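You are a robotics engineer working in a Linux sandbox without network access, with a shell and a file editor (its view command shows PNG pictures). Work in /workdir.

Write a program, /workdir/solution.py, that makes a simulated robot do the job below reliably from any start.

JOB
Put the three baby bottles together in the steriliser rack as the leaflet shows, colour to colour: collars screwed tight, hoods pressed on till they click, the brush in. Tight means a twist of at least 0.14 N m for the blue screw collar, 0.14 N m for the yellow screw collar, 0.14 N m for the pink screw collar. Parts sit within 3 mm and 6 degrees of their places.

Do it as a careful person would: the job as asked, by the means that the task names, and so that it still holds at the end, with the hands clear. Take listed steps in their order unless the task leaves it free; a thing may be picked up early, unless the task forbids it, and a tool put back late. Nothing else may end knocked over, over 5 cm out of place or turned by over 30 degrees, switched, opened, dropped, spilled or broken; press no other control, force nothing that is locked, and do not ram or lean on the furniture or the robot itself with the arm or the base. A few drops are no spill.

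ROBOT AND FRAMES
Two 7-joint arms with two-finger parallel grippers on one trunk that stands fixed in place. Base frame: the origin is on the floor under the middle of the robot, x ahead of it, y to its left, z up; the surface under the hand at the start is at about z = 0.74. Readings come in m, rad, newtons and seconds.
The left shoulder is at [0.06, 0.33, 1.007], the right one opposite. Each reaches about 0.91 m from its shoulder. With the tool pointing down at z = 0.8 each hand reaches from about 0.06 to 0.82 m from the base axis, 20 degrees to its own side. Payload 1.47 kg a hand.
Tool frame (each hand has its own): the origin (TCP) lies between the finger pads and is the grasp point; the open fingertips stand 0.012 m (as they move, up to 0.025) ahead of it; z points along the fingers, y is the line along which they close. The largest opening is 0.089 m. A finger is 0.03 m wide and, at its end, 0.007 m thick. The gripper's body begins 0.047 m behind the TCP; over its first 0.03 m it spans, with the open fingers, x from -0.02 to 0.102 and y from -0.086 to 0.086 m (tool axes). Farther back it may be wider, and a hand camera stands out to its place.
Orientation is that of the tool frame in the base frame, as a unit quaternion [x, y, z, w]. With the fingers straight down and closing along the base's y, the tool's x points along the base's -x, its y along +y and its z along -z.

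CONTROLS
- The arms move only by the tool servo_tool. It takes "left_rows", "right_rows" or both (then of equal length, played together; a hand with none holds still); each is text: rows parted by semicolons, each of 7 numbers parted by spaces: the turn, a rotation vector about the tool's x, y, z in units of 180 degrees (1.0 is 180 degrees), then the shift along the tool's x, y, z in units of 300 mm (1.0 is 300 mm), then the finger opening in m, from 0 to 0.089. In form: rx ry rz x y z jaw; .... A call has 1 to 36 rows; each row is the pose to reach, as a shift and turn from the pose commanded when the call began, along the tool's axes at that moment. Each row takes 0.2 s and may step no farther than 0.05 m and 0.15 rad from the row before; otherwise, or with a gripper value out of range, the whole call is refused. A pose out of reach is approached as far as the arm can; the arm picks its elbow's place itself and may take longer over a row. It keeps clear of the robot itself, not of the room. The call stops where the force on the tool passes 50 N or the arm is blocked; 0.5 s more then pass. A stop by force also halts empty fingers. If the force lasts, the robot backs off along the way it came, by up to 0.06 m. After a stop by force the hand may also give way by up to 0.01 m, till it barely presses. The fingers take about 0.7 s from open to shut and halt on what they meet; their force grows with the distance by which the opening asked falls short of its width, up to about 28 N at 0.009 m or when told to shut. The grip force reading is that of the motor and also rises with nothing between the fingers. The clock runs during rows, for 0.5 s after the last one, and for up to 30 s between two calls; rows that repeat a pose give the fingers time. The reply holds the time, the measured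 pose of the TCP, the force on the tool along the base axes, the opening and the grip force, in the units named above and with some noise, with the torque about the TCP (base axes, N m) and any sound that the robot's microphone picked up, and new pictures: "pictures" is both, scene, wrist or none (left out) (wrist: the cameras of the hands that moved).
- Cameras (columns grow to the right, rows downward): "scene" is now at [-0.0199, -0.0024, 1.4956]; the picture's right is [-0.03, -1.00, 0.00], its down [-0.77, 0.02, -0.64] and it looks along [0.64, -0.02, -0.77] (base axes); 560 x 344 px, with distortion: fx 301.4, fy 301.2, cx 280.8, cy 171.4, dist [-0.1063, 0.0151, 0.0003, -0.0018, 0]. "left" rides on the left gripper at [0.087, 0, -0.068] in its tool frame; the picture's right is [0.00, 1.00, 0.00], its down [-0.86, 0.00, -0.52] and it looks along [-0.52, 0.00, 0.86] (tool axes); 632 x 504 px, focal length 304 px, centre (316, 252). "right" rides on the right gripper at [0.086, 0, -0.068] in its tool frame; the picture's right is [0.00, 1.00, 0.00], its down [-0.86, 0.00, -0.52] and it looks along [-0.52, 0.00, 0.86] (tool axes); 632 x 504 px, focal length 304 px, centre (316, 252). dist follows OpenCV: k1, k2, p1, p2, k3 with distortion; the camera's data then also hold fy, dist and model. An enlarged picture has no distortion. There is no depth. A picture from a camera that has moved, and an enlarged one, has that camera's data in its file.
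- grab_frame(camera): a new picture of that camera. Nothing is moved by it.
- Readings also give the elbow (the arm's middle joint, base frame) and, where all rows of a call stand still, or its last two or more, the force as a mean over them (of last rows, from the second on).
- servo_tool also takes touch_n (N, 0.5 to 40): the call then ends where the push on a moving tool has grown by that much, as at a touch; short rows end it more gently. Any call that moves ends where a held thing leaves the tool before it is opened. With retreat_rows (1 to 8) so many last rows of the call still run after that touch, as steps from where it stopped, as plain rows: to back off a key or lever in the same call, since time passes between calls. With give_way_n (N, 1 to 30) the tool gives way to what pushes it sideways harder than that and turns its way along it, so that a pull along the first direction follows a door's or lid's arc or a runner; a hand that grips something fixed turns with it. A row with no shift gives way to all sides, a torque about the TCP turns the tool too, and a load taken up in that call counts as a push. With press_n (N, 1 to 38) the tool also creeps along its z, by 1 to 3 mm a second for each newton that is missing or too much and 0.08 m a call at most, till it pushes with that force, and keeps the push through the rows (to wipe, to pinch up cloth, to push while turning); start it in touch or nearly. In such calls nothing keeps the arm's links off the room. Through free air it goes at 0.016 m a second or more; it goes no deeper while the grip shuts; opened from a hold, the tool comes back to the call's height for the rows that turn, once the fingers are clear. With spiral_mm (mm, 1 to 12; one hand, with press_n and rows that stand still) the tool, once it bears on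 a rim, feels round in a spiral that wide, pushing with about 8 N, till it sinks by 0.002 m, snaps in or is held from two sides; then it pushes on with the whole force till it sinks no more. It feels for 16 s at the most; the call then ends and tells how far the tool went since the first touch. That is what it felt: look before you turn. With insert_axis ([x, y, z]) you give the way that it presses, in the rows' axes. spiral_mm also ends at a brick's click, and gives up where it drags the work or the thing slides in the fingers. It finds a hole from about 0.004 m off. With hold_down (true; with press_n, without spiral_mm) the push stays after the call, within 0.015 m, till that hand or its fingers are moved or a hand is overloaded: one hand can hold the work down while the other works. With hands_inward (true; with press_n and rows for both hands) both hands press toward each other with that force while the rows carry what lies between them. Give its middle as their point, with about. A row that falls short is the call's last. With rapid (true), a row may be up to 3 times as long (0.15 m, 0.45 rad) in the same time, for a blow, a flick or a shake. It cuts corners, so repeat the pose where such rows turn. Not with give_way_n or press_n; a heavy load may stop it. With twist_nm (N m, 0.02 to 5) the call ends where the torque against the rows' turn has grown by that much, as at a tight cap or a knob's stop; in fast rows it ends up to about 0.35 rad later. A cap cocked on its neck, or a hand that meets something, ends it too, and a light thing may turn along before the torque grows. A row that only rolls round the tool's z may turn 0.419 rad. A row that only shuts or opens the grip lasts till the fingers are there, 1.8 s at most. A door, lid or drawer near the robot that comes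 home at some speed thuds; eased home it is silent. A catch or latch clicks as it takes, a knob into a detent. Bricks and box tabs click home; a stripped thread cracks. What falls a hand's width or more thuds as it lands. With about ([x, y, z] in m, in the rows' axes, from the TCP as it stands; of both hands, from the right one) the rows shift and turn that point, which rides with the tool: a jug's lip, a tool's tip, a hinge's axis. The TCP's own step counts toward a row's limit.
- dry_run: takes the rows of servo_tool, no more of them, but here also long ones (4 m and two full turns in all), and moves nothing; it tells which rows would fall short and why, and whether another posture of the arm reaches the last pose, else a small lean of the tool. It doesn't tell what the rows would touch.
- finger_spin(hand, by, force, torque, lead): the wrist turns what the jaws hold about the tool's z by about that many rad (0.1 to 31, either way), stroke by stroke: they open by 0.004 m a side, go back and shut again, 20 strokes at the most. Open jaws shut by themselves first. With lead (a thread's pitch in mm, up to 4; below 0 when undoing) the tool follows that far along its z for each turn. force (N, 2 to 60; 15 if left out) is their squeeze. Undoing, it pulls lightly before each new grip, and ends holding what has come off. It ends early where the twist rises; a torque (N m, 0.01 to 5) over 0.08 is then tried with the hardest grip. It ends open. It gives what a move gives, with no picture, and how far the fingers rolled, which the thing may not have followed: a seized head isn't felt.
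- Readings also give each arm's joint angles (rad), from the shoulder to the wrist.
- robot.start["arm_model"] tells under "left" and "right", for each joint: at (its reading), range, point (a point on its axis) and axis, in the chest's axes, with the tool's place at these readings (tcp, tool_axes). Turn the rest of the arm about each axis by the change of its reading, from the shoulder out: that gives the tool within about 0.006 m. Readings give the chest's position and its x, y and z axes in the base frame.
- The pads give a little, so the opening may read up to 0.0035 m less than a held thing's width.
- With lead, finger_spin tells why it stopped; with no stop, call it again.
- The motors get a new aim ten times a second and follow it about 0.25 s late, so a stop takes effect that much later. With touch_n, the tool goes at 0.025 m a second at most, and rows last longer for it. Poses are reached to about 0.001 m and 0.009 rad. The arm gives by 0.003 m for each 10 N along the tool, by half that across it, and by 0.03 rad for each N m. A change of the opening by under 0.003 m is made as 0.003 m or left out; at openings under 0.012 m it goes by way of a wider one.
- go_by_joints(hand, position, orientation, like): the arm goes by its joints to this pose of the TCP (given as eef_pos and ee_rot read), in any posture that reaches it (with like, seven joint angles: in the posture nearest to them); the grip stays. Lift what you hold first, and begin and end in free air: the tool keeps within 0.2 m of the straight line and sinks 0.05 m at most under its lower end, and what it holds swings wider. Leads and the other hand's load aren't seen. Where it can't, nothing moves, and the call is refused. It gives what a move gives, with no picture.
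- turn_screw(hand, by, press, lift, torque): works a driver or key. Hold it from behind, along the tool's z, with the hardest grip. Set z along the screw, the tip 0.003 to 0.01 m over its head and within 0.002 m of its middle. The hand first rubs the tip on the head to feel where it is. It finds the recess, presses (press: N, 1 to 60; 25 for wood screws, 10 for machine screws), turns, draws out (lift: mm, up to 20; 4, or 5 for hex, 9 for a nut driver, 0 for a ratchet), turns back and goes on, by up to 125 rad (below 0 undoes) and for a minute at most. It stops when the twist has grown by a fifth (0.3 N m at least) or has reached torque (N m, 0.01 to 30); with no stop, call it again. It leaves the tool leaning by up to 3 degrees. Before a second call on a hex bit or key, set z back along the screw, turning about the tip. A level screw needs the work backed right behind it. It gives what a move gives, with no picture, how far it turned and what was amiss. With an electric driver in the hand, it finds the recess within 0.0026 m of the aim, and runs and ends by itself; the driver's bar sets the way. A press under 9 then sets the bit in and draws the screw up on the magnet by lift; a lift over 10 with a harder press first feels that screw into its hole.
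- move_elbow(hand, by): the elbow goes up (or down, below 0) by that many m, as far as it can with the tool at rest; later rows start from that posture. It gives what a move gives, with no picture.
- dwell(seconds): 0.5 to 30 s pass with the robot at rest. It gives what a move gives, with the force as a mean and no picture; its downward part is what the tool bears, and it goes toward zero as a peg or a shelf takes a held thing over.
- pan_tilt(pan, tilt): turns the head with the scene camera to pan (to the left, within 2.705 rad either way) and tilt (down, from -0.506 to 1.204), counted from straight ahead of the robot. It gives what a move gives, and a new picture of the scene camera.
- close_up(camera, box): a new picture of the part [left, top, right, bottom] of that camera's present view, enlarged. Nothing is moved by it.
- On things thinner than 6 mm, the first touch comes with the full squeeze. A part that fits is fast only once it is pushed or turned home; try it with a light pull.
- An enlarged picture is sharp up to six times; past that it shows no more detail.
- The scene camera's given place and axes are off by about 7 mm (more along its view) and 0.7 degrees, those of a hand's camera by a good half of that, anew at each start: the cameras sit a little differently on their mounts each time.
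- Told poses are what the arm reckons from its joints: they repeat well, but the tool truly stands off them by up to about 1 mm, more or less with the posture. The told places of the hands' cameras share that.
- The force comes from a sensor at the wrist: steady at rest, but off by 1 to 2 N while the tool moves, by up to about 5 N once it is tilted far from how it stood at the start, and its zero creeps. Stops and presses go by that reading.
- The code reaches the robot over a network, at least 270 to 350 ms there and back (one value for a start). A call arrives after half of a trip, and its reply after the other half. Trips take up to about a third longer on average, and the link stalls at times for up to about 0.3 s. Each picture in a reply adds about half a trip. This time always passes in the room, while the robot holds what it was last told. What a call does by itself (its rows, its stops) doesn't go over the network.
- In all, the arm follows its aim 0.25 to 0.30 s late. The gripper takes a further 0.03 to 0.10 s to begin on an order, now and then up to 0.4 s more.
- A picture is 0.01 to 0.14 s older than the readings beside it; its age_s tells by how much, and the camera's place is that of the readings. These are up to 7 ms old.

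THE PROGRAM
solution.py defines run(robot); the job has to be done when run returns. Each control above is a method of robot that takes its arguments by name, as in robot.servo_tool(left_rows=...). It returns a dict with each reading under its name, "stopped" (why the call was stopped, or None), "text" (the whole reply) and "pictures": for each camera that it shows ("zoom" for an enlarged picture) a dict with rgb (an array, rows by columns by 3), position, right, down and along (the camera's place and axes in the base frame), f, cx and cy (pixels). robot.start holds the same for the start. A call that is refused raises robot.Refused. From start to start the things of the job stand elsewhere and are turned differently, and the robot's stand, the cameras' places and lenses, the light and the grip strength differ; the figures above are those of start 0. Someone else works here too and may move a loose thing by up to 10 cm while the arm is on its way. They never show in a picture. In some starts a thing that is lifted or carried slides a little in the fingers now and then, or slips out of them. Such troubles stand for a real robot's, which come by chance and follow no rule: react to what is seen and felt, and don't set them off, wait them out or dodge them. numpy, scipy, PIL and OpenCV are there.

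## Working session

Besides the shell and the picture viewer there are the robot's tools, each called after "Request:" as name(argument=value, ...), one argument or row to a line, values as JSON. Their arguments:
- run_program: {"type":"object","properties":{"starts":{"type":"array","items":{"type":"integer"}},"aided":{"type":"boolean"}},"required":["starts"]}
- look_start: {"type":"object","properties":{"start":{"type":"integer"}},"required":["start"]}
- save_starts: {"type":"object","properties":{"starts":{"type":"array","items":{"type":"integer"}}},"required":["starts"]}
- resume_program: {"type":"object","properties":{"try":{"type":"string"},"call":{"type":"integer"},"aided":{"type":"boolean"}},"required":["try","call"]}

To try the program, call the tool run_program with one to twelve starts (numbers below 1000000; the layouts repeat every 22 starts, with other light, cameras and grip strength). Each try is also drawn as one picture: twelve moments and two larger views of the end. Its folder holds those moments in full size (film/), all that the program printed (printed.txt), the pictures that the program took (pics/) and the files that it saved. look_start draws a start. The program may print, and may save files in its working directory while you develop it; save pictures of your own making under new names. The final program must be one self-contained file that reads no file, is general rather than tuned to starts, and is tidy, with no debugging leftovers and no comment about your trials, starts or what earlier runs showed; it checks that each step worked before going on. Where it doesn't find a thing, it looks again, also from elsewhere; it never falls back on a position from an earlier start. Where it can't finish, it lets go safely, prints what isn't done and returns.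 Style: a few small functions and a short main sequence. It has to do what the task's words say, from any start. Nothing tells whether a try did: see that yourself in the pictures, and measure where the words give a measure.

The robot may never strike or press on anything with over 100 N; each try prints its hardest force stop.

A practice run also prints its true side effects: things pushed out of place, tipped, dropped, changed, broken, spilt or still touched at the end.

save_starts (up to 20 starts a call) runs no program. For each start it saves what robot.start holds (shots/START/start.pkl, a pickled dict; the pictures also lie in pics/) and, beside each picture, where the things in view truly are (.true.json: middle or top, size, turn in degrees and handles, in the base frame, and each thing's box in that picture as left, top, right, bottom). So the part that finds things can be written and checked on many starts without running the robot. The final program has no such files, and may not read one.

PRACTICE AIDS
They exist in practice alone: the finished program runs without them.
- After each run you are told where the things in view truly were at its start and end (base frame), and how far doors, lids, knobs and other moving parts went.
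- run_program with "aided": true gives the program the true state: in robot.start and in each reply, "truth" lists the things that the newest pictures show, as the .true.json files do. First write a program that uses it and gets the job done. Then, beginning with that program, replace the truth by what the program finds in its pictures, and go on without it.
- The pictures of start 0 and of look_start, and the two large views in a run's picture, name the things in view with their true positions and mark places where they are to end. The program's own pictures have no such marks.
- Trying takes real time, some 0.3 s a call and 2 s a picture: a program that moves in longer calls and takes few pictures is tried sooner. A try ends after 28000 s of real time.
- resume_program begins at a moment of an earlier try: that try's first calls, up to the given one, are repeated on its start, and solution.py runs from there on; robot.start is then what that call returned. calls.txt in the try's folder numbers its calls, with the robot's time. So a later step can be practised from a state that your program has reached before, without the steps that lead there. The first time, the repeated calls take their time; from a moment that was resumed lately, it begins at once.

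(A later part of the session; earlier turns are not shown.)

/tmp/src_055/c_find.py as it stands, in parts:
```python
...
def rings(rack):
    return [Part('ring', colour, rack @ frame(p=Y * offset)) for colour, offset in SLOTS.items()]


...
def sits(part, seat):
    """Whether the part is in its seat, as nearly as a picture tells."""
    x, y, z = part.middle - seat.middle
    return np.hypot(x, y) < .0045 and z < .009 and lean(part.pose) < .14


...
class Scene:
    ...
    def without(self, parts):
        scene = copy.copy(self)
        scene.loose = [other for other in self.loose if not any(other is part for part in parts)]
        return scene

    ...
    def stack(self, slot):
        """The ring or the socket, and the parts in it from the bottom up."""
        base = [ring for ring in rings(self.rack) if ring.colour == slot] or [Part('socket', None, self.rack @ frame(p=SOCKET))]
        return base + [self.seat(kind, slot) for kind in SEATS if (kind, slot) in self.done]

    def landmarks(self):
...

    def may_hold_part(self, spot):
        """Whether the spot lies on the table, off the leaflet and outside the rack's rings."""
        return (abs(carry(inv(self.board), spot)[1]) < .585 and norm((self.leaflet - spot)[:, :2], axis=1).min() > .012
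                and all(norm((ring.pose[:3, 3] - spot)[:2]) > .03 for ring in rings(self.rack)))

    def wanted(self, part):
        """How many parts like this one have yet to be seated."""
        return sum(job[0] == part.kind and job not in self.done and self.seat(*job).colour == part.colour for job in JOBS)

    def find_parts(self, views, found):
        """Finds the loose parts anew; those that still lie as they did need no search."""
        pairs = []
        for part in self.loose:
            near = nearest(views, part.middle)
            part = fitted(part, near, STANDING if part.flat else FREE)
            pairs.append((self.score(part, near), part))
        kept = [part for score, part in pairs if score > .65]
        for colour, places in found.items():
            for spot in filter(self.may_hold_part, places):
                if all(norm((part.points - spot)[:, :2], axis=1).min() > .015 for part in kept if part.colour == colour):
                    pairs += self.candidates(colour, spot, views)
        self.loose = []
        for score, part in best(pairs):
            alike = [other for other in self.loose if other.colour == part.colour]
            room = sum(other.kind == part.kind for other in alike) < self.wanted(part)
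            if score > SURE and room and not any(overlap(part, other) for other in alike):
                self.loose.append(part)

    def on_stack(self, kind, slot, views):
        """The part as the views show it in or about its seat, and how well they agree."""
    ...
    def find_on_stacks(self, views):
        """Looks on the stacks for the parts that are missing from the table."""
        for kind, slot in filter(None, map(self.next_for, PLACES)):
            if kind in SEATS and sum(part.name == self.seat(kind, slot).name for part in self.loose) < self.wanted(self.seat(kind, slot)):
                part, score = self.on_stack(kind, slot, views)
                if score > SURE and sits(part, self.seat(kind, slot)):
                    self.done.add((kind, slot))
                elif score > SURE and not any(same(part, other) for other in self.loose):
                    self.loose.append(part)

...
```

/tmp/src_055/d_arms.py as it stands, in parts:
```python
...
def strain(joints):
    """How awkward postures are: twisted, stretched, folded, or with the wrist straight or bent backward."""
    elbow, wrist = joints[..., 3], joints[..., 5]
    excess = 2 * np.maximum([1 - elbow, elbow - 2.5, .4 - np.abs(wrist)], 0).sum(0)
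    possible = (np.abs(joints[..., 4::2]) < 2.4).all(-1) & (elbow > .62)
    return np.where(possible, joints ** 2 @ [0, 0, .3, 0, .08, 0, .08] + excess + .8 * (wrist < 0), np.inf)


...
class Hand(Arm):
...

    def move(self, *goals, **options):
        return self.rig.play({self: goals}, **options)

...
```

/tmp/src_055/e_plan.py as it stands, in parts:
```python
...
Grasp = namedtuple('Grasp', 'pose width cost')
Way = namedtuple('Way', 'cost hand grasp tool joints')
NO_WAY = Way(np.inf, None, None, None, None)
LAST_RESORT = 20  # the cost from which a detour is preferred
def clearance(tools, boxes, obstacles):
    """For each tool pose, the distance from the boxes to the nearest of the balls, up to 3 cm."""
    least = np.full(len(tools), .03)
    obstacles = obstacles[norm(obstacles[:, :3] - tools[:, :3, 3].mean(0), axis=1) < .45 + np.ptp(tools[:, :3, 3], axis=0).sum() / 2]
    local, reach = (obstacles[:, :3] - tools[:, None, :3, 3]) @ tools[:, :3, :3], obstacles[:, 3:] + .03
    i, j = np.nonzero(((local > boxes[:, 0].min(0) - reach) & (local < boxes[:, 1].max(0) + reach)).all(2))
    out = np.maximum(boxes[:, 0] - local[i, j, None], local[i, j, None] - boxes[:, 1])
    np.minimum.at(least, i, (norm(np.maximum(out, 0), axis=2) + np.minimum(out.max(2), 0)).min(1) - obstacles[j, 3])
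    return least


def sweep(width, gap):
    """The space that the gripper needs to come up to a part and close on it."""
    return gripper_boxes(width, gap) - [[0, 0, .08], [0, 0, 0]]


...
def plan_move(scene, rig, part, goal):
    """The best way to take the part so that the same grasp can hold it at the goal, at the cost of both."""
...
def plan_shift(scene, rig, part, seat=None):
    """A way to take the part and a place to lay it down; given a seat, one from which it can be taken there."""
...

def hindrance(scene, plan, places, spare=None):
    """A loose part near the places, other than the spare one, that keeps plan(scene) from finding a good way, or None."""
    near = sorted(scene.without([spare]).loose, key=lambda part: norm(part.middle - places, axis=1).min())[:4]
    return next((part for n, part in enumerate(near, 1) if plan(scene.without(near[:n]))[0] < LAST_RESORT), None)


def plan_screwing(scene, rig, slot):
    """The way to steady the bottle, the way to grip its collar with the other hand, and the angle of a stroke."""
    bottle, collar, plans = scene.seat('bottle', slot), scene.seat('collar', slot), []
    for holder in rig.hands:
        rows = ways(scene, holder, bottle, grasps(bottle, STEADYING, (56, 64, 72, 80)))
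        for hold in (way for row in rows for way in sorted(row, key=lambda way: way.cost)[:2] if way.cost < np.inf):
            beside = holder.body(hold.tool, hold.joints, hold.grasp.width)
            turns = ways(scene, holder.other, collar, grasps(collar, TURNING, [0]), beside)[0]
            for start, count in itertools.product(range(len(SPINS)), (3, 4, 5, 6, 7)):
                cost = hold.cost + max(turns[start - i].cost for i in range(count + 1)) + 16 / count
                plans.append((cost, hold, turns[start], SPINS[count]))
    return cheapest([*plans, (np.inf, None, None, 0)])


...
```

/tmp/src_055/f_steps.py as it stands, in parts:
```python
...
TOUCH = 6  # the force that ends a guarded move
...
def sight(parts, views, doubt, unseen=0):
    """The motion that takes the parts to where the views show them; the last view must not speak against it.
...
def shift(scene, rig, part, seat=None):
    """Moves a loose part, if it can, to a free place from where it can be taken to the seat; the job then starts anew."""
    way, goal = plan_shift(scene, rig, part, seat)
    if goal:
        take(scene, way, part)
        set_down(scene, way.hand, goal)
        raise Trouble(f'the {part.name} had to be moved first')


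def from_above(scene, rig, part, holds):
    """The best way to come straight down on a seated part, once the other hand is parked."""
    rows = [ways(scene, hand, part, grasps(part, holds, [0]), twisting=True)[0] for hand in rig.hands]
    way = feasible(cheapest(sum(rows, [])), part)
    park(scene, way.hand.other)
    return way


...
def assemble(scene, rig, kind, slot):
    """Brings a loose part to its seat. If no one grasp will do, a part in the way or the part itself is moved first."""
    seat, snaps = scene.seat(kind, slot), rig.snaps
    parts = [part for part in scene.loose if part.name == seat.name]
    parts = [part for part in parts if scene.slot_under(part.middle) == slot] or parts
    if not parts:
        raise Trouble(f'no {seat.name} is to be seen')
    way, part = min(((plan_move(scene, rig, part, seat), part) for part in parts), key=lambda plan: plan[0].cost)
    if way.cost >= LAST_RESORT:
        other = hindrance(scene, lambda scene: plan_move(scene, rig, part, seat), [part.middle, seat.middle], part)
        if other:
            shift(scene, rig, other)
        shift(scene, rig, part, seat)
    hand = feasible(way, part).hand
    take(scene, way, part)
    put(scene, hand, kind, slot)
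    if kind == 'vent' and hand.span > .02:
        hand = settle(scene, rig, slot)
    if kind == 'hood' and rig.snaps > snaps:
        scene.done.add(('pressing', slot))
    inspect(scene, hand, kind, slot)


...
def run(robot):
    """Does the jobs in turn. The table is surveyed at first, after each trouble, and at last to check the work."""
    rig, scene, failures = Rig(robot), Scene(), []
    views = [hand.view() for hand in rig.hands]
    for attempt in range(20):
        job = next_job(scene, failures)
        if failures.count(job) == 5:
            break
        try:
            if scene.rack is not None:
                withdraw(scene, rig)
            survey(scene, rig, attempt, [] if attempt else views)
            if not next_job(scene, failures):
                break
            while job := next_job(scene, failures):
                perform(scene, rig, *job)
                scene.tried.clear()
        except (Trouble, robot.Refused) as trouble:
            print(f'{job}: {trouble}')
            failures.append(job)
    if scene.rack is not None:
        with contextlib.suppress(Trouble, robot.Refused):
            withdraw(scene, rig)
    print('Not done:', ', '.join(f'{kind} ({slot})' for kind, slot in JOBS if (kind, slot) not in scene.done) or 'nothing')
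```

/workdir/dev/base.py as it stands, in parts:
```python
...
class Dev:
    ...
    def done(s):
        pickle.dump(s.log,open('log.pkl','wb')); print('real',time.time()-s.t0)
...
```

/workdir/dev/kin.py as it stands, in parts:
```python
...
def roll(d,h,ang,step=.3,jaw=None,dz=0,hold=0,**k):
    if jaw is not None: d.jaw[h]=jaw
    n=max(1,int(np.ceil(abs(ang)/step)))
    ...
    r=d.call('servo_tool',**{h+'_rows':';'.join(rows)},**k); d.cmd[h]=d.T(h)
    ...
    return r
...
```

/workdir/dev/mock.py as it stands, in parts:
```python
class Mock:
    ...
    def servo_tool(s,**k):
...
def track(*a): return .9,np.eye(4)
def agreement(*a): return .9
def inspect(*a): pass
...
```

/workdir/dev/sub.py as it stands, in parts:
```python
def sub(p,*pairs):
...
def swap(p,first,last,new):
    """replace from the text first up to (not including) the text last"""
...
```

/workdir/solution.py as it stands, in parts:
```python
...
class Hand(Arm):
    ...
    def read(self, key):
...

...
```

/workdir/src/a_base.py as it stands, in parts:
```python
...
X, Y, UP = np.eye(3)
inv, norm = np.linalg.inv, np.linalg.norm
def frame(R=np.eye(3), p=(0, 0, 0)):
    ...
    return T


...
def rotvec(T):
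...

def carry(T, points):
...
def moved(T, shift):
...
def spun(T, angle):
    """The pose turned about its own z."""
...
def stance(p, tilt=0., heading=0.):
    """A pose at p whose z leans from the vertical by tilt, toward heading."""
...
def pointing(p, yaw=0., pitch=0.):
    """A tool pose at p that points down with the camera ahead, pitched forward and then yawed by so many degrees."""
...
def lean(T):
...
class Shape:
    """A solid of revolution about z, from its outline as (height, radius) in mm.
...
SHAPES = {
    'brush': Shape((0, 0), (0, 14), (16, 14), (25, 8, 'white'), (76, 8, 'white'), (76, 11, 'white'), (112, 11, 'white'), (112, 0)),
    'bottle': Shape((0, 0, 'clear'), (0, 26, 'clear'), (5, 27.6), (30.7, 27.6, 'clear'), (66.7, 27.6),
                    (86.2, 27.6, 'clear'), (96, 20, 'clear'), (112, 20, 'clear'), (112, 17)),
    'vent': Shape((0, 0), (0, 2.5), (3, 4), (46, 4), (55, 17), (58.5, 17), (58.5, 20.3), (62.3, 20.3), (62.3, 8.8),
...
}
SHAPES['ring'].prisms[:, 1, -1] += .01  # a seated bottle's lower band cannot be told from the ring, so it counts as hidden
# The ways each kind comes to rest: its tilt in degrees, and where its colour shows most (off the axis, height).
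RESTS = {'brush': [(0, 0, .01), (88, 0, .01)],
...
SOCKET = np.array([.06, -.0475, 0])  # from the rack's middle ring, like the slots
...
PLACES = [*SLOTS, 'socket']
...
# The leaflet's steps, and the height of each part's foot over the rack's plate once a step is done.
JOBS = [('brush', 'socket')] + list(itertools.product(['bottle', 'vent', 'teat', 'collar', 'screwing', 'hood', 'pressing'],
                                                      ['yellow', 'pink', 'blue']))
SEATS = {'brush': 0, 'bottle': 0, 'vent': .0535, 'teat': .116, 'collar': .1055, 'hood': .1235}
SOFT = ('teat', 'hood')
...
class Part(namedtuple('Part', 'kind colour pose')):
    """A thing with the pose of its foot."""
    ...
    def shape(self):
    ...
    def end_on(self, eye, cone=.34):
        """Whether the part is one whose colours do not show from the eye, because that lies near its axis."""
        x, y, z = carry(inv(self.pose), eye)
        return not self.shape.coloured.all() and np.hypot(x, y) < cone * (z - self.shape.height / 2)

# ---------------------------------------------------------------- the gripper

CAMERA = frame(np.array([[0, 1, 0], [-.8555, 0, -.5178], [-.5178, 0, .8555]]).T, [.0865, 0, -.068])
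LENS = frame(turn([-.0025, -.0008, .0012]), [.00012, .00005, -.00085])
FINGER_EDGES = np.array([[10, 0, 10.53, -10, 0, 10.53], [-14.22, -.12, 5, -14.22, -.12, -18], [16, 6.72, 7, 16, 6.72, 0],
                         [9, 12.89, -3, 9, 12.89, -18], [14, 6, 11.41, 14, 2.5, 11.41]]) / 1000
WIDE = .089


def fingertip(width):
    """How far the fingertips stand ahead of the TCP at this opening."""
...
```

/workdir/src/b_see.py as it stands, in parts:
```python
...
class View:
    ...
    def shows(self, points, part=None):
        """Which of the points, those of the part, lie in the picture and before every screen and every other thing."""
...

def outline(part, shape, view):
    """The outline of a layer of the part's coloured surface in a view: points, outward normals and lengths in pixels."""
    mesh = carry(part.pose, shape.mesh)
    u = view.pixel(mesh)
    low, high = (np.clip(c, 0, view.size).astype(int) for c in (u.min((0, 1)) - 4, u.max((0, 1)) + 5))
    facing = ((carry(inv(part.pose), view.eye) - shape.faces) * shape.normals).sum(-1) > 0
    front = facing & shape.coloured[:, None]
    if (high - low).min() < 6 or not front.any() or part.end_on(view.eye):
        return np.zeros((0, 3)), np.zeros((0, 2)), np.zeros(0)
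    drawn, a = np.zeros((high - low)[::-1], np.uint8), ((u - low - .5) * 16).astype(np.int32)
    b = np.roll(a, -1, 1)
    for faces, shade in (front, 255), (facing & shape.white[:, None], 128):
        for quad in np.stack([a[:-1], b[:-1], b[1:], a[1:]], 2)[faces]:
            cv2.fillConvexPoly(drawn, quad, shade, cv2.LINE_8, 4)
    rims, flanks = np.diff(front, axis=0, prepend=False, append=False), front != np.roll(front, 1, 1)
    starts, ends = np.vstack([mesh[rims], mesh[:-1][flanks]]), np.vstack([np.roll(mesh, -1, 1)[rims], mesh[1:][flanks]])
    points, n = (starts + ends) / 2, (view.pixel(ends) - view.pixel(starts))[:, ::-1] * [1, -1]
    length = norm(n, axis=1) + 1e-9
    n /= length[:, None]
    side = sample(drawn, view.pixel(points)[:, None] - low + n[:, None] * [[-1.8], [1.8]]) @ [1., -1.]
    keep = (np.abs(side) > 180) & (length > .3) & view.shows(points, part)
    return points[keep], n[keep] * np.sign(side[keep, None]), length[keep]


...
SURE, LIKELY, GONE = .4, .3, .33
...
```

```bash
cd /workdir; src/build; awk 'length>120{print FILENAME":"FNR": "length}' src/[a-f]_*.py; python3 -m pyflakes solution.py 2>&1 | head; python3 - <<'E'
import ast,re,collections
s=open('/workdir/solution.py').read(); t=ast.parse(s)
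names=set()
for n in ast.walk(t):
    if isinstance(n,(ast.FunctionDef,ast.ClassDef)): names.add(n.name)
for n in t.body:
    if isinstance(n,ast.Assign):
        for x in ast.walk(n.targets[0]):
            if isinstance(x,ast.Name): names.add(x.id)
print([n for n in names if len(re.findall(r'\b'+n+r'\b',s))<2])
print(sorted([(n.end_lineno-n.lineno+1,n.name) for n in ast.walk(t) if isinstance(n,ast.FunctionDef)])[-12:], sum(isinstance(n,ast.FunctionDef) for n in ast.walk(t)))
E
```

```text
1521 lines
src/a_base.py:118: 131
src/a_base.py:132: 123
src/a_base.py:151: 123
src/a_base.py:198: 121
src/b_see.py:107: 121
src/b_see.py:192: 121
src/c_find.py:92: 128
src/c_find.py:168: 122
src/c_find.py:180: 121
src/c_find.py:218: 138
src/d_arms.py:70: 125
src/d_arms.py:98: 121
src/d_arms.py:185: 121
src/d_arms.py:192: 126
src/e_plan.py:26: 133
src/e_plan.py:52: 122
src/e_plan.py:56: 124
src/e_plan.py:94: 127
src/e_plan.py:107: 133
src/e_plan.py:121: 125
src/e_plan.py:167: 122
src/f_steps.py:187: 129
src/f_steps.py:221: 122
src/f_steps.py:315: 127
src/f_steps.py:399: 123
python3.13: No module named pyflakes
['run']
[(18, 'find_parts'), (18, 'play'), (19, 'edges'), (19, 'plan_swings'), (21, 'assemble'), (21, 'fit'), (22, 'outline'), (22, 'reach'), (23, 'screw'), (24, 'run'), (25, 'find_mount'), (25, 'ways')] 152
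```

```bash
cd /workdir; src/py <<'E'
exec(open('/workdir/dev/sub.py').read())
sub('a_base.py',
"""    'brush': Shape((0, 0), (0, 14), (16, 14), (25, 8, 'white'), (76, 8, 'white'), (76, 11, 'white'), (112, 11, 'white'), (112, 0)),
""","""    'brush': Shape((0, 0), (0, 14), (16, 14), (25, 8, 'white'), (76, 8, 'white'), (76, 11, 'white'),
                   (112, 11, 'white'), (112, 0)),
""",
"SHAPES['ring'].prisms[:, 1, -1] += .01  # a seated bottle's lower band cannot be told from the ring, so it counts as hidden\n",
"SHAPES['ring'].prisms[:, 1, -1] += .01  # a seated bottle's lower band looks like its ring, so it counts as hidden\n",
"""JOBS = [('brush', 'socket')] + list(itertools.product(['bottle', 'vent', 'teat', 'collar', 'screwing', 'hood', 'pressing'],
                                                      ['yellow', 'pink', 'blue']))
""","""STEPS = ['bottle', 'vent', 'teat', 'collar', 'screwing', 'hood', 'pressing']
JOBS = [('brush', 'socket'), *itertools.product(STEPS, ['yellow', 'pink', 'blue'])]
""",
"""FINGER_EDGES = np.array([[10, 0, 10.53, -10, 0, 10.53], [-14.22, -.12, 5, -14.22, -.12, -18], [16, 6.72, 7, 16, 6.72, 0],
                         [9, 12.89, -3, 9, 12.89, -18], [14, 6, 11.41, 14, 2.5, 11.41]]) / 1000
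""","""FINGER_EDGES = np.array([[10, 0, 10.53, -10, 0, 10.53], [-14.22, -.12, 5, -14.22, -.12, -18],
                         [16, 6.72, 7, 16, 6.72, 0], [9, 12.89, -3, 9, 12.89, -18],
                         [14, 6, 11.41, 14, 2.5, 11.41]]) / 1000
""",
"        return not self.shape.coloured.all() and np.hypot(x, y) < cone * (z - self.shape.height / 2)\n\n",
"        return not self.shape.coloured.all() and np.hypot(x, y) < cone * (z - self.shape.height / 2)\n\n\n")
sub('b_see.py',
"""    starts, ends = np.vstack([mesh[rims], mesh[:-1][flanks]]), np.vstack([np.roll(mesh, -1, 1)[rims], mesh[1:][flanks]])
""" if False else "def outline(","def outline(")
sub('c_find.py',
"""        base = [ring for ring in rings(self.rack) if ring.colour == slot] or [Part('socket', None, self.rack @ frame(p=SOCKET))]
        return base + [self.seat(kind, slot) for kind in SEATS if (kind, slot) in self.done]
""","""        socket = Part('socket', None, self.rack @ frame(p=SOCKET))
        base = next((ring for ring in rings(self.rack) if ring.colour == slot), socket)
        return [base] + [self.seat(kind, slot) for kind in SEATS if (kind, slot) in self.done]
""",
"""        return (abs(carry(inv(self.board), spot)[1]) < .585 and norm((self.leaflet - spot)[:, :2], axis=1).min() > .012
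""" if False else "def may_hold_part","def may_hold_part",
"""        return sum(job[0] == part.kind and job not in self.done and self.seat(*job).colour == part.colour for job in JOBS)
""","""        return sum(job[0] == part.kind and self.seat(*job).colour == part.colour for job in set(JOBS) - self.done)
""",
"""        for kind, slot in filter(None, map(self.next_for, PLACES)):
            if kind in SEATS and sum(part.name == self.seat(kind, slot).name for part in self.loose) < self.wanted(self.seat(kind, slot)):
                part, score = self.on_stack(kind, slot, views)
                if score > SURE and sits(part, self.seat(kind, slot)):
""","""        for kind, slot in (job for job in map(self.next_for, PLACES) if job and job[0] in SEATS):
            seat = self.seat(kind, slot)
            if sum(part.name == seat.name for part in self.loose) < self.wanted(seat):
                part, score = self.on_stack(kind, slot, views)
                if score > SURE and sits(part, seat):
""")
E
for x in b_see:107 b_see:192 c_find:169 c_find:181 d_arms:70 d_arms:98 d_arms:185 d_arms:192 e_plan:26 e_plan:52 e_plan:56 e_plan:94 e_plan:107 e_plan:121 e_plan:167 f_steps:187 f_steps:221 f_steps:315 f_steps:399; do :; done; awk 'length>120{print FILENAME":"FNR": "$0}' src/[a-f]_*.py
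```

```text
src/b_see.py:107:     """The outline of a layer of the part's coloured surface in a view: points, outward normals and lengths in pixels."""
src/b_see.py:192:     """The share of the outlines in sight that lies on edges of their colours; default if next to nothing is in sight."""
src/c_find.py:181:                 if all(norm((part.points - spot)[:, :2], axis=1).min() > .015 for part in kept if part.colour == colour):
src/d_arms.py:70:         centres = np.hstack([shoulder + (elbow - shoulder) * [[.33], [.67], [1]], wrist + forearm * [[.8], [.6], [.4], [.2]],
src/d_arms.py:98:     held is the carried part in the tool frame, span its width where it is gripped, and origin the part as it lay before.
src/d_arms.py:185:         """Takes each hand through its goals. Tells whether one of the limits stopped it; any other stop is a trouble."""
src/d_arms.py:192:             rows = {f'{hand.name}_rows': ';'.join(' '.join(f'{v:.6f}' for v in [*rotvec(T) / np.pi, *T[:3, 3] / .3, hand.jaw])
src/e_plan.py:26:     obstacles = obstacles[norm(obstacles[:, :3] - tools[:, :3, 3].mean(0), axis=1) < .45 + np.ptp(tools[:, :3, 3], axis=0).sum() / 2]
src/e_plan.py:52:         pose = pointing(UP * height, 0, slant) @ frame(p=[aside * np.sin(np.radians(slant)), 0, depth - fingertip(width)])
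src/e_plan.py:56:             vague = part.kind == 'teat' and (end_on or askance or width < .02)  # too poorly seen or held for its narrow fit
src/e_plan.py:94:     return joints, np.where(reached & clear & (np.abs(above - joints).max(1) < .8), np.maximum(strains, strain(above)), np.inf)
src/e_plan.py:107:     pose = part.pose if np.sin(lean(part.pose)) < .1 else stance(part.pose[:3, 3], lean(part.pose), np.arctan2(*part.pose[1::-1, 2]))
src/e_plan.py:121:     return [[Way(cost, hand, grasp, *way) for cost, *way in zip(*row)] for grasp, *row in zip(options, costs, tools, joints)]
src/e_plan.py:167:     """A loose part near the places, other than the spare one, that keeps plan(scene) from finding a good way, or None."""
src/f_steps.py:187:     hand.move(*[moved(spun(goal, swing), UP * height) @ inv(held.pose) for height, swing in zip(heights, swings)], touch_n=TOUCH)
src/f_steps.py:221:     """Moves a loose part, if it can, to a free place from where it can be taken to the seat; the job then starts anew."""
src/f_steps.py:315:     if cost == np.inf and (other := hindrance(scene, lambda scene: plan_screwing(scene, rig, slot), [bottle.middle - X * .1])):
src/f_steps.py:399:     print('Not done:', ', '.join(f'{kind} ({slot})' for kind, slot in JOBS if (kind, slot) not in scene.done) or 'nothing')
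```

```bash
cd /workdir; src/py <<'E'
exec(open('/workdir/dev/sub.py').read())
sub('b_see.py',
'"""The outline of a layer of the part\'s coloured surface in a view: points, outward normals and lengths in pixels."""',
'"""The outline of a coloured layer of the part in a view: points, outward normals and lengths in pixels."""',
'"""The share of the outlines in sight that lies on edges of their colours; default if next to nothing is in sight."""',
'"""The share of the visible outlines that lies on edges of their colours; default if next to nothing shows."""')
sub('c_find.py',
"""        for colour, places in found.items():
            for spot in filter(self.may_hold_part, places):
                if all(norm((part.points - spot)[:, :2], axis=1).min() > .015 for part in kept if part.colour == colour):
""","""        for colour, places in found.items():
            known = [part.points for part in kept if part.colour == colour]
            for spot in filter(self.may_hold_part, places):
                if all(norm((points - spot)[:, :2], axis=1).min() > .015 for points in known):
""")
sub('d_arms.py',
"""        centres = np.hstack([shoulder + (elbow - shoulder) * [[.33], [.67], [1]], wrist + forearm * [[.8], [.6], [.4], [.2]],
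                             wrist + axes[:, 5, None] * [[-.035], [.035]],
""","""        centres = np.hstack([shoulder + (elbow - shoulder) * [[.33], [.67], [1]],
                             wrist + forearm * [[.8], [.6], [.4], [.2]], wrist + axes[:, 5, None] * [[-.035], [.035]],
""",
"held is the carried part in the tool frame, span its width where it is gripped, and origin the part as it lay before.",
"held is the carried part in the tool frame, span its width where it is gripped, and origin the part as it lay.",
'"""Takes each hand through its goals. Tells whether one of the limits stopped it; any other stop is a trouble."""',
'"""Takes each hand through its goals. Tells whether a limit stopped it; any other stop is a trouble."""',
"""            rows = {f'{hand.name}_rows': ';'.join(' '.join(f'{v:.6f}' for v in [*rotvec(T) / np.pi, *T[:3, 3] / .3, hand.jaw])
                                                  for T in inv(hand.aim) @ path[:n]) for hand, path in paths.items()}
""","""            rows = {f'{hand.name}_rows': hand.rows(path[:n]) for hand, path in paths.items()}
""",
"""    def move(self, *goals, **options):
""","""    def rows(self, path):
        \"\"\"The poses as rows for servo_tool.\"\"\"
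        rows = [[*rotvec(step) / np.pi, *step[:3, 3] / .3, self.jaw] for step in inv(self.aim) @ path]
        return ';'.join(' '.join(f'{number:.6f}' for number in row) for row in rows)

    def move(self, *goals, **options):
""")
sub('e_plan.py',
"""    least = np.full(len(tools), .03)
    obstacles = obstacles[norm(obstacles[:, :3] - tools[:, :3, 3].mean(0), axis=1) < .45 + np.ptp(tools[:, :3, 3], axis=0).sum() / 2]
    local, reach = (obstacles[:, :3] - tools[:, None, :3, 3]) @ tools[:, :3, :3], obstacles[:, 3:] + .03
""","""    least, places = np.full(len(tools), .03), tools[:, :3, 3]
    obstacles = obstacles[norm(obstacles[:, :3] - places.mean(0), axis=1) < .45 + np.ptp(places, axis=0).sum() / 2]
    local, reach = (obstacles[:, :3] - places[:, None]) @ tools[:, :3, :3], obstacles[:, 3:] + .03
""",
"""        pose = pointing(UP * height, 0, slant) @ frame(p=[aside * np.sin(np.radians(slant)), 0, depth - fingertip(width)])
        if (slant % 180 or not flip) and clearance(spun(pose, flip)[None], sweep(width, 0), own)[0] > -.0015:
            end_on = norm((spun(pose, flip) @ CAMERA)[:2, 3]) < .06
            askance = slant > 45 and not (slant > 90 and lean(part.pose) > 1)
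            vague = part.kind == 'teat' and (end_on or askance or width < .02)  # too poorly seen or held for its narrow fit
            found.append(Grasp(spun(pose, flip), width, cost + .4 * end_on + LAST_RESORT * vague))
""","""        offset = frame(p=[aside * np.sin(np.radians(slant)), 0, depth - fingertip(width)])
        pose = spun(pointing(UP * height, 0, slant) @ offset, flip)
        if (slant % 180 or not flip) and clearance(pose[None], sweep(width, 0), own)[0] > -.0015:
            end_on, askance = norm((pose @ CAMERA)[:2, 3]) < .06, slant > 45 and (slant <= 90 or lean(part.pose) < 1)
            vague = part.kind == 'teat' and (end_on or askance or width < .02)  # not exact enough for its narrow fit
            found.append(Grasp(pose, width, cost + .4 * end_on + LAST_RESORT * vague))
""",
"""    return joints, np.where(reached & clear & (np.abs(above - joints).max(1) < .8), np.maximum(strains, strain(above)), np.inf)
""","""    smooth = np.abs(above - joints).max(1) < .8
    return joints, np.where(reached & clear & smooth, np.maximum(strains, strain(above)), np.inf)
""",
"""    pose = part.pose if np.sin(lean(part.pose)) < .1 else stance(part.pose[:3, 3], lean(part.pose), np.arctan2(*part.pose[1::-1, 2]))
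""","""    tilt, heading = lean(part.pose), np.arctan2(*part.pose[1::-1, 2])
    pose = part.pose if np.sin(tilt) < .1 else stance(part.pose[:3, 3], tilt, heading)
""",
"""    return [[Way(cost, hand, grasp, *way) for cost, *way in zip(*row)] for grasp, *row in zip(options, costs, tools, joints)]
""","""    return [[Way(cost, hand, grasp, tool, posture) for cost, tool, posture in zip(*row)]
            for grasp, *row in zip(options, costs, tools, joints)]
""",
'"""A loose part near the places, other than the spare one, that keeps plan(scene) from finding a good way, or None."""',
'"""A loose part near the places, not the spare one, that keeps plan(scene) from finding a good way, or None."""')
sub('f_steps.py',
"""    hand.move(*[moved(spun(goal, swing), UP * height) @ inv(held.pose) for height, swing in zip(heights, swings)], touch_n=TOUCH)
""","""    path = [moved(spun(goal, swing), UP * height) @ inv(held.pose) for height, swing in zip(heights, swings)]
    hand.move(*path, touch_n=TOUCH)
""",
'"""Moves a loose part, if it can, to a free place from where it can be taken to the seat; the job then starts anew."""',
'"""Moves a loose part, if it can, to a free place from where it can go to the seat; the job then starts anew."""',
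"""    if cost == np.inf and (other := hindrance(scene, lambda scene: plan_screwing(scene, rig, slot), [bottle.middle - X * .1])):
        shift(scene, rig, other)
""","""    if cost == np.inf:
        shift(scene, rig, hindrance(scene, lambda scene: plan_screwing(scene, rig, slot), [bottle.middle - X * .1]))
""",
"""    way, goal = plan_shift(scene, rig, part, seat)
""","""    way, goal = plan_shift(scene, rig, part, seat) if part else (NO_WAY, None)
""",
"""        other = hindrance(scene, lambda scene: plan_move(scene, rig, part, seat), [part.middle, seat.middle], part)
        if other:
            shift(scene, rig, other)
""","""        other = hindrance(scene, lambda scene: plan_move(scene, rig, part, seat), [part.middle, seat.middle], part)
        shift(scene, rig, other)
""",
"""    print('Not done:', ', '.join(f'{kind} ({slot})' for kind, slot in JOBS if (kind, slot) not in scene.done) or 'nothing')""",
"""    left = [f'{kind} ({slot})' for kind, slot in JOBS if (kind, slot) not in scene.done]
    print('Not done: ' + ', '.join(left) if left else 'All done.')""",
"print(f'{job}: {trouble}')","print(f'Looking again: {trouble}.')")
E
awk 'length>120{print FILENAME":"FNR": "$0}' src/[a-f]_*.py; (echo "SS=[1,13]"; cat dev/mock.py)|src/py & sleep 1; (echo "SS=[12,19]"; cat dev/mock.py)|src/py; wait
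```

```text
Traceback (most recent call last):
  File "/tmp/run_13025.py", line 1672, in <module>
    OUT=[]; SW=[]; t0=time.time(); m=Mock(S); run(m); SW=np.array(SW)
                                              ~~~^^^
  File "/tmp/run_13025.py", line 1525, in run
    perform(scene, rig, *job)
    ~~~~~~~^^^^^^^^^^^^^^^^^^
  File "/tmp/run_13025.py", line 1507, in perform
    assemble(scene, rig, kind, slot)
    ~~~~~~~~^^^^^^^^^^^^^^^^^^^^^^^^
  File "/tmp/run_13025.py", line 1414, in assemble
    put(scene, hand, kind, slot)
    ~~~^^^^^^^^^^^^^^^^^^^^^^^^^
  File "/tmp/run_13025.py", line 1334, in put
    tool = line_up(scene, way, seat, slot, rise)
  File "/tmp/run_13025.py", line 1309, in line_up
    scene.move_rack(fit(scene.stack(slot)[-1:], views, STACKED))
                    ~~~^^^^^^^^^^^^^^^^^^^^^^^^^^^^^^^^^^^^^^^^
  File "/tmp/run_13025.py", line 400, in fit
    for e in edges([part.at(motion @ part.pose) for part in parts], views, reach):
             ~~~~~^^^^^^^^^^^^^^^^^^^^^^^^^^^^^^^^^^^^^^^^^^^^^^^^^^^^^^^^^^^^^^^
  File "/tmp/run_13025.py", line 364, in edges
    points, n, length = map(np.concatenate, zip(*(outline(part, layer, view) for layer in part.shape.layers)))
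                                            ~~~^^^^^^^^^^^^^^^^^^^^^^^^^^^^^^^^^^^^^^^^^^^^^^^^^^^^^^^^^^^^^^
  File "/tmp/run_13025.py", line 364, in <genexpr>
    points, n, length = map(np.concatenate, zip(*(outline(part, layer, view) for layer in part.shape.layers)))
                                                  ~~~~~~~^^^^^^^^^^^^^^^^^^^
  File "/tmp/run_13025.py", line 337, in outline
    u = view.pixel(mesh)
        ^^^^^^^^^^
AttributeError: 'MV' object has no attribute 'pixel'
Traceback (most recent call last):
  File "/tmp/run_13040.py", line 1672, in <module>
    OUT=[]; SW=[]; t0=time.time(); m=Mock(S); run(m); SW=np.array(SW)
                                              ~~~^^^
  File "/tmp/run_13040.py", line 1525, in run
    perform(scene, rig, *job)
    ~~~~~~~^^^^^^^^^^^^^^^^^^
  File "/tmp/run_13040.py", line 1507, in perform
    assemble(scene, rig, kind, slot)
    ~~~~~~~~^^^^^^^^^^^^^^^^^^^^^^^^
  File "/tmp/run_13040.py", line 1414, in assemble
    put(scene, hand, kind, slot)
    ~~~^^^^^^^^^^^^^^^^^^^^^^^^^
  File "/tmp/run_13040.py", line 1334, in put
    tool = line_up(scene, way, seat, slot, rise)
  File "/tmp/run_13040.py", line 1309, in line_up
    scene.move_rack(fit(scene.stack(slot)[-1:], views, STACKED))
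                    ~~~^^^^^^^^^^^^^^^^^^^^^^^^^^^^^^^^^^^^^^^^
  File "/tmp/run_13040.py", line 400, in fit
    for e in edges([part.at(motion @ part.pose) for part in parts], views, reach):
             ~~~~~^^^^^^^^^^^^^^^^^^^^^^^^^^^^^^^^^^^^^^^^^^^^^^^^^^^^^^^^^^^^^^^
  File "/tmp/run_13040.py", line 364, in edges
    points, n, length = map(np.concatenate, zip(*(outline(part, layer, view) for layer in part.shape.layers)))
                                            ~~~^^^^^^^^^^^^^^^^^^^^^^^^^^^^^^^^^^^^^^^^^^^^^^^^^^^^^^^^^^^^^^
  File "/tmp/run_13040.py", line 364, in <genexpr>
    points, n, length = map(np.concatenate, zip(*(outline(part, layer, view) for layer in part.shape.layers)))
                                                  ~~~~~~~^^^^^^^^^^^^^^^^^^^
  File "/tmp/run_13040.py", line 337, in outline
    u = view.pixel(mesh)
        ^^^^^^^^^^
AttributeError: 'MV' object has no attribute 'pixel'
```

```bash
cd /workdir; src/py <<'E'
exec(open('/workdir/dev/sub.py').read())
sub('f_steps.py',
"""    way, goal = plan_shift(scene, rig, part, seat) if part else (NO_WAY, None)
""","""    way, goal = plan_shift(scene, rig, part, seat)
""",
"""def from_above(""",'''def make_room(scene, rig, plan, places, spare=None):
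    """Moves aside a loose part near the places, not the spare one, that keeps plan(scene) from finding a good way."""
    near = sorted(scene.without([spare]).loose, key=lambda part: norm(part.middle - places, axis=1).min())[:4]
    for count, part in enumerate(near, 1):
        if plan(scene.without(near[:count]))[0] < LAST_RESORT:
            return shift(scene, rig, part)


def from_above(''',
"""        shift(scene, rig, hindrance(scene, lambda scene: plan_screwing(scene, rig, slot), [bottle.middle - X * .1]))
""","""        make_room(scene, rig, lambda scene: plan_screwing(scene, rig, slot), [bottle.middle - X * .1])
""",
"""        other = hindrance(scene, lambda scene: plan_move(scene, rig, part, seat), [part.middle, seat.middle], part)
        shift(scene, rig, other)
""","""        make_room(scene, rig, lambda scene: plan_move(scene, rig, part, seat), [part.middle, seat.middle], part)
""")
swap('e_plan.py','def hindrance(','def plan_screwing(','')
E
sed -i 's/^def agreement(\*a): return .9/def agreement(*a): return .9\ndef fit(*a): return np.eye(4)/' dev/mock.py
(echo "SS=[1,13]"; cat dev/mock.py)|src/py & sleep 1; (echo "SS=[12,19]"; cat dev/mock.py)|src/py; wait
```

```text
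All done.
1 84s rows 1190 calls 346 swings 62 legs [62] t 4 lift 0.13 0.11 te:5.6
All done.
12 88s rows 1191 calls 347 swings 59 legs [56  3] t 5 lift 0.14 0.18 te:4.3
Looking again: the blue hood had to be moved first.
All done.
19 86s rows 1342 calls 370 swings 64 legs [60  4] t 7 lift 0.18 0.13 ve:4.3 ve:5.7 [spare 14 legs 1 z 1.03 l ] ho:3.9
Looking again: the pink bottle had to be moved first.
Looking again: the teat had to be moved first.
Looking again: the blue hood had to be moved first.
All done.
13 105s rows 1594 calls 403 swings 75 legs [74  1] t 7 lift 0.18 0.11 bo:3.7 ve:3.5 ve:3.6 [spare 15 legs 1 z 0.94 l ] ve:5.6 [spare 11 legs 1 z 1.00 l ]
```

```bash
cd /workdir; src/build dev "MOST=10"
```

```text
1628 lines
```

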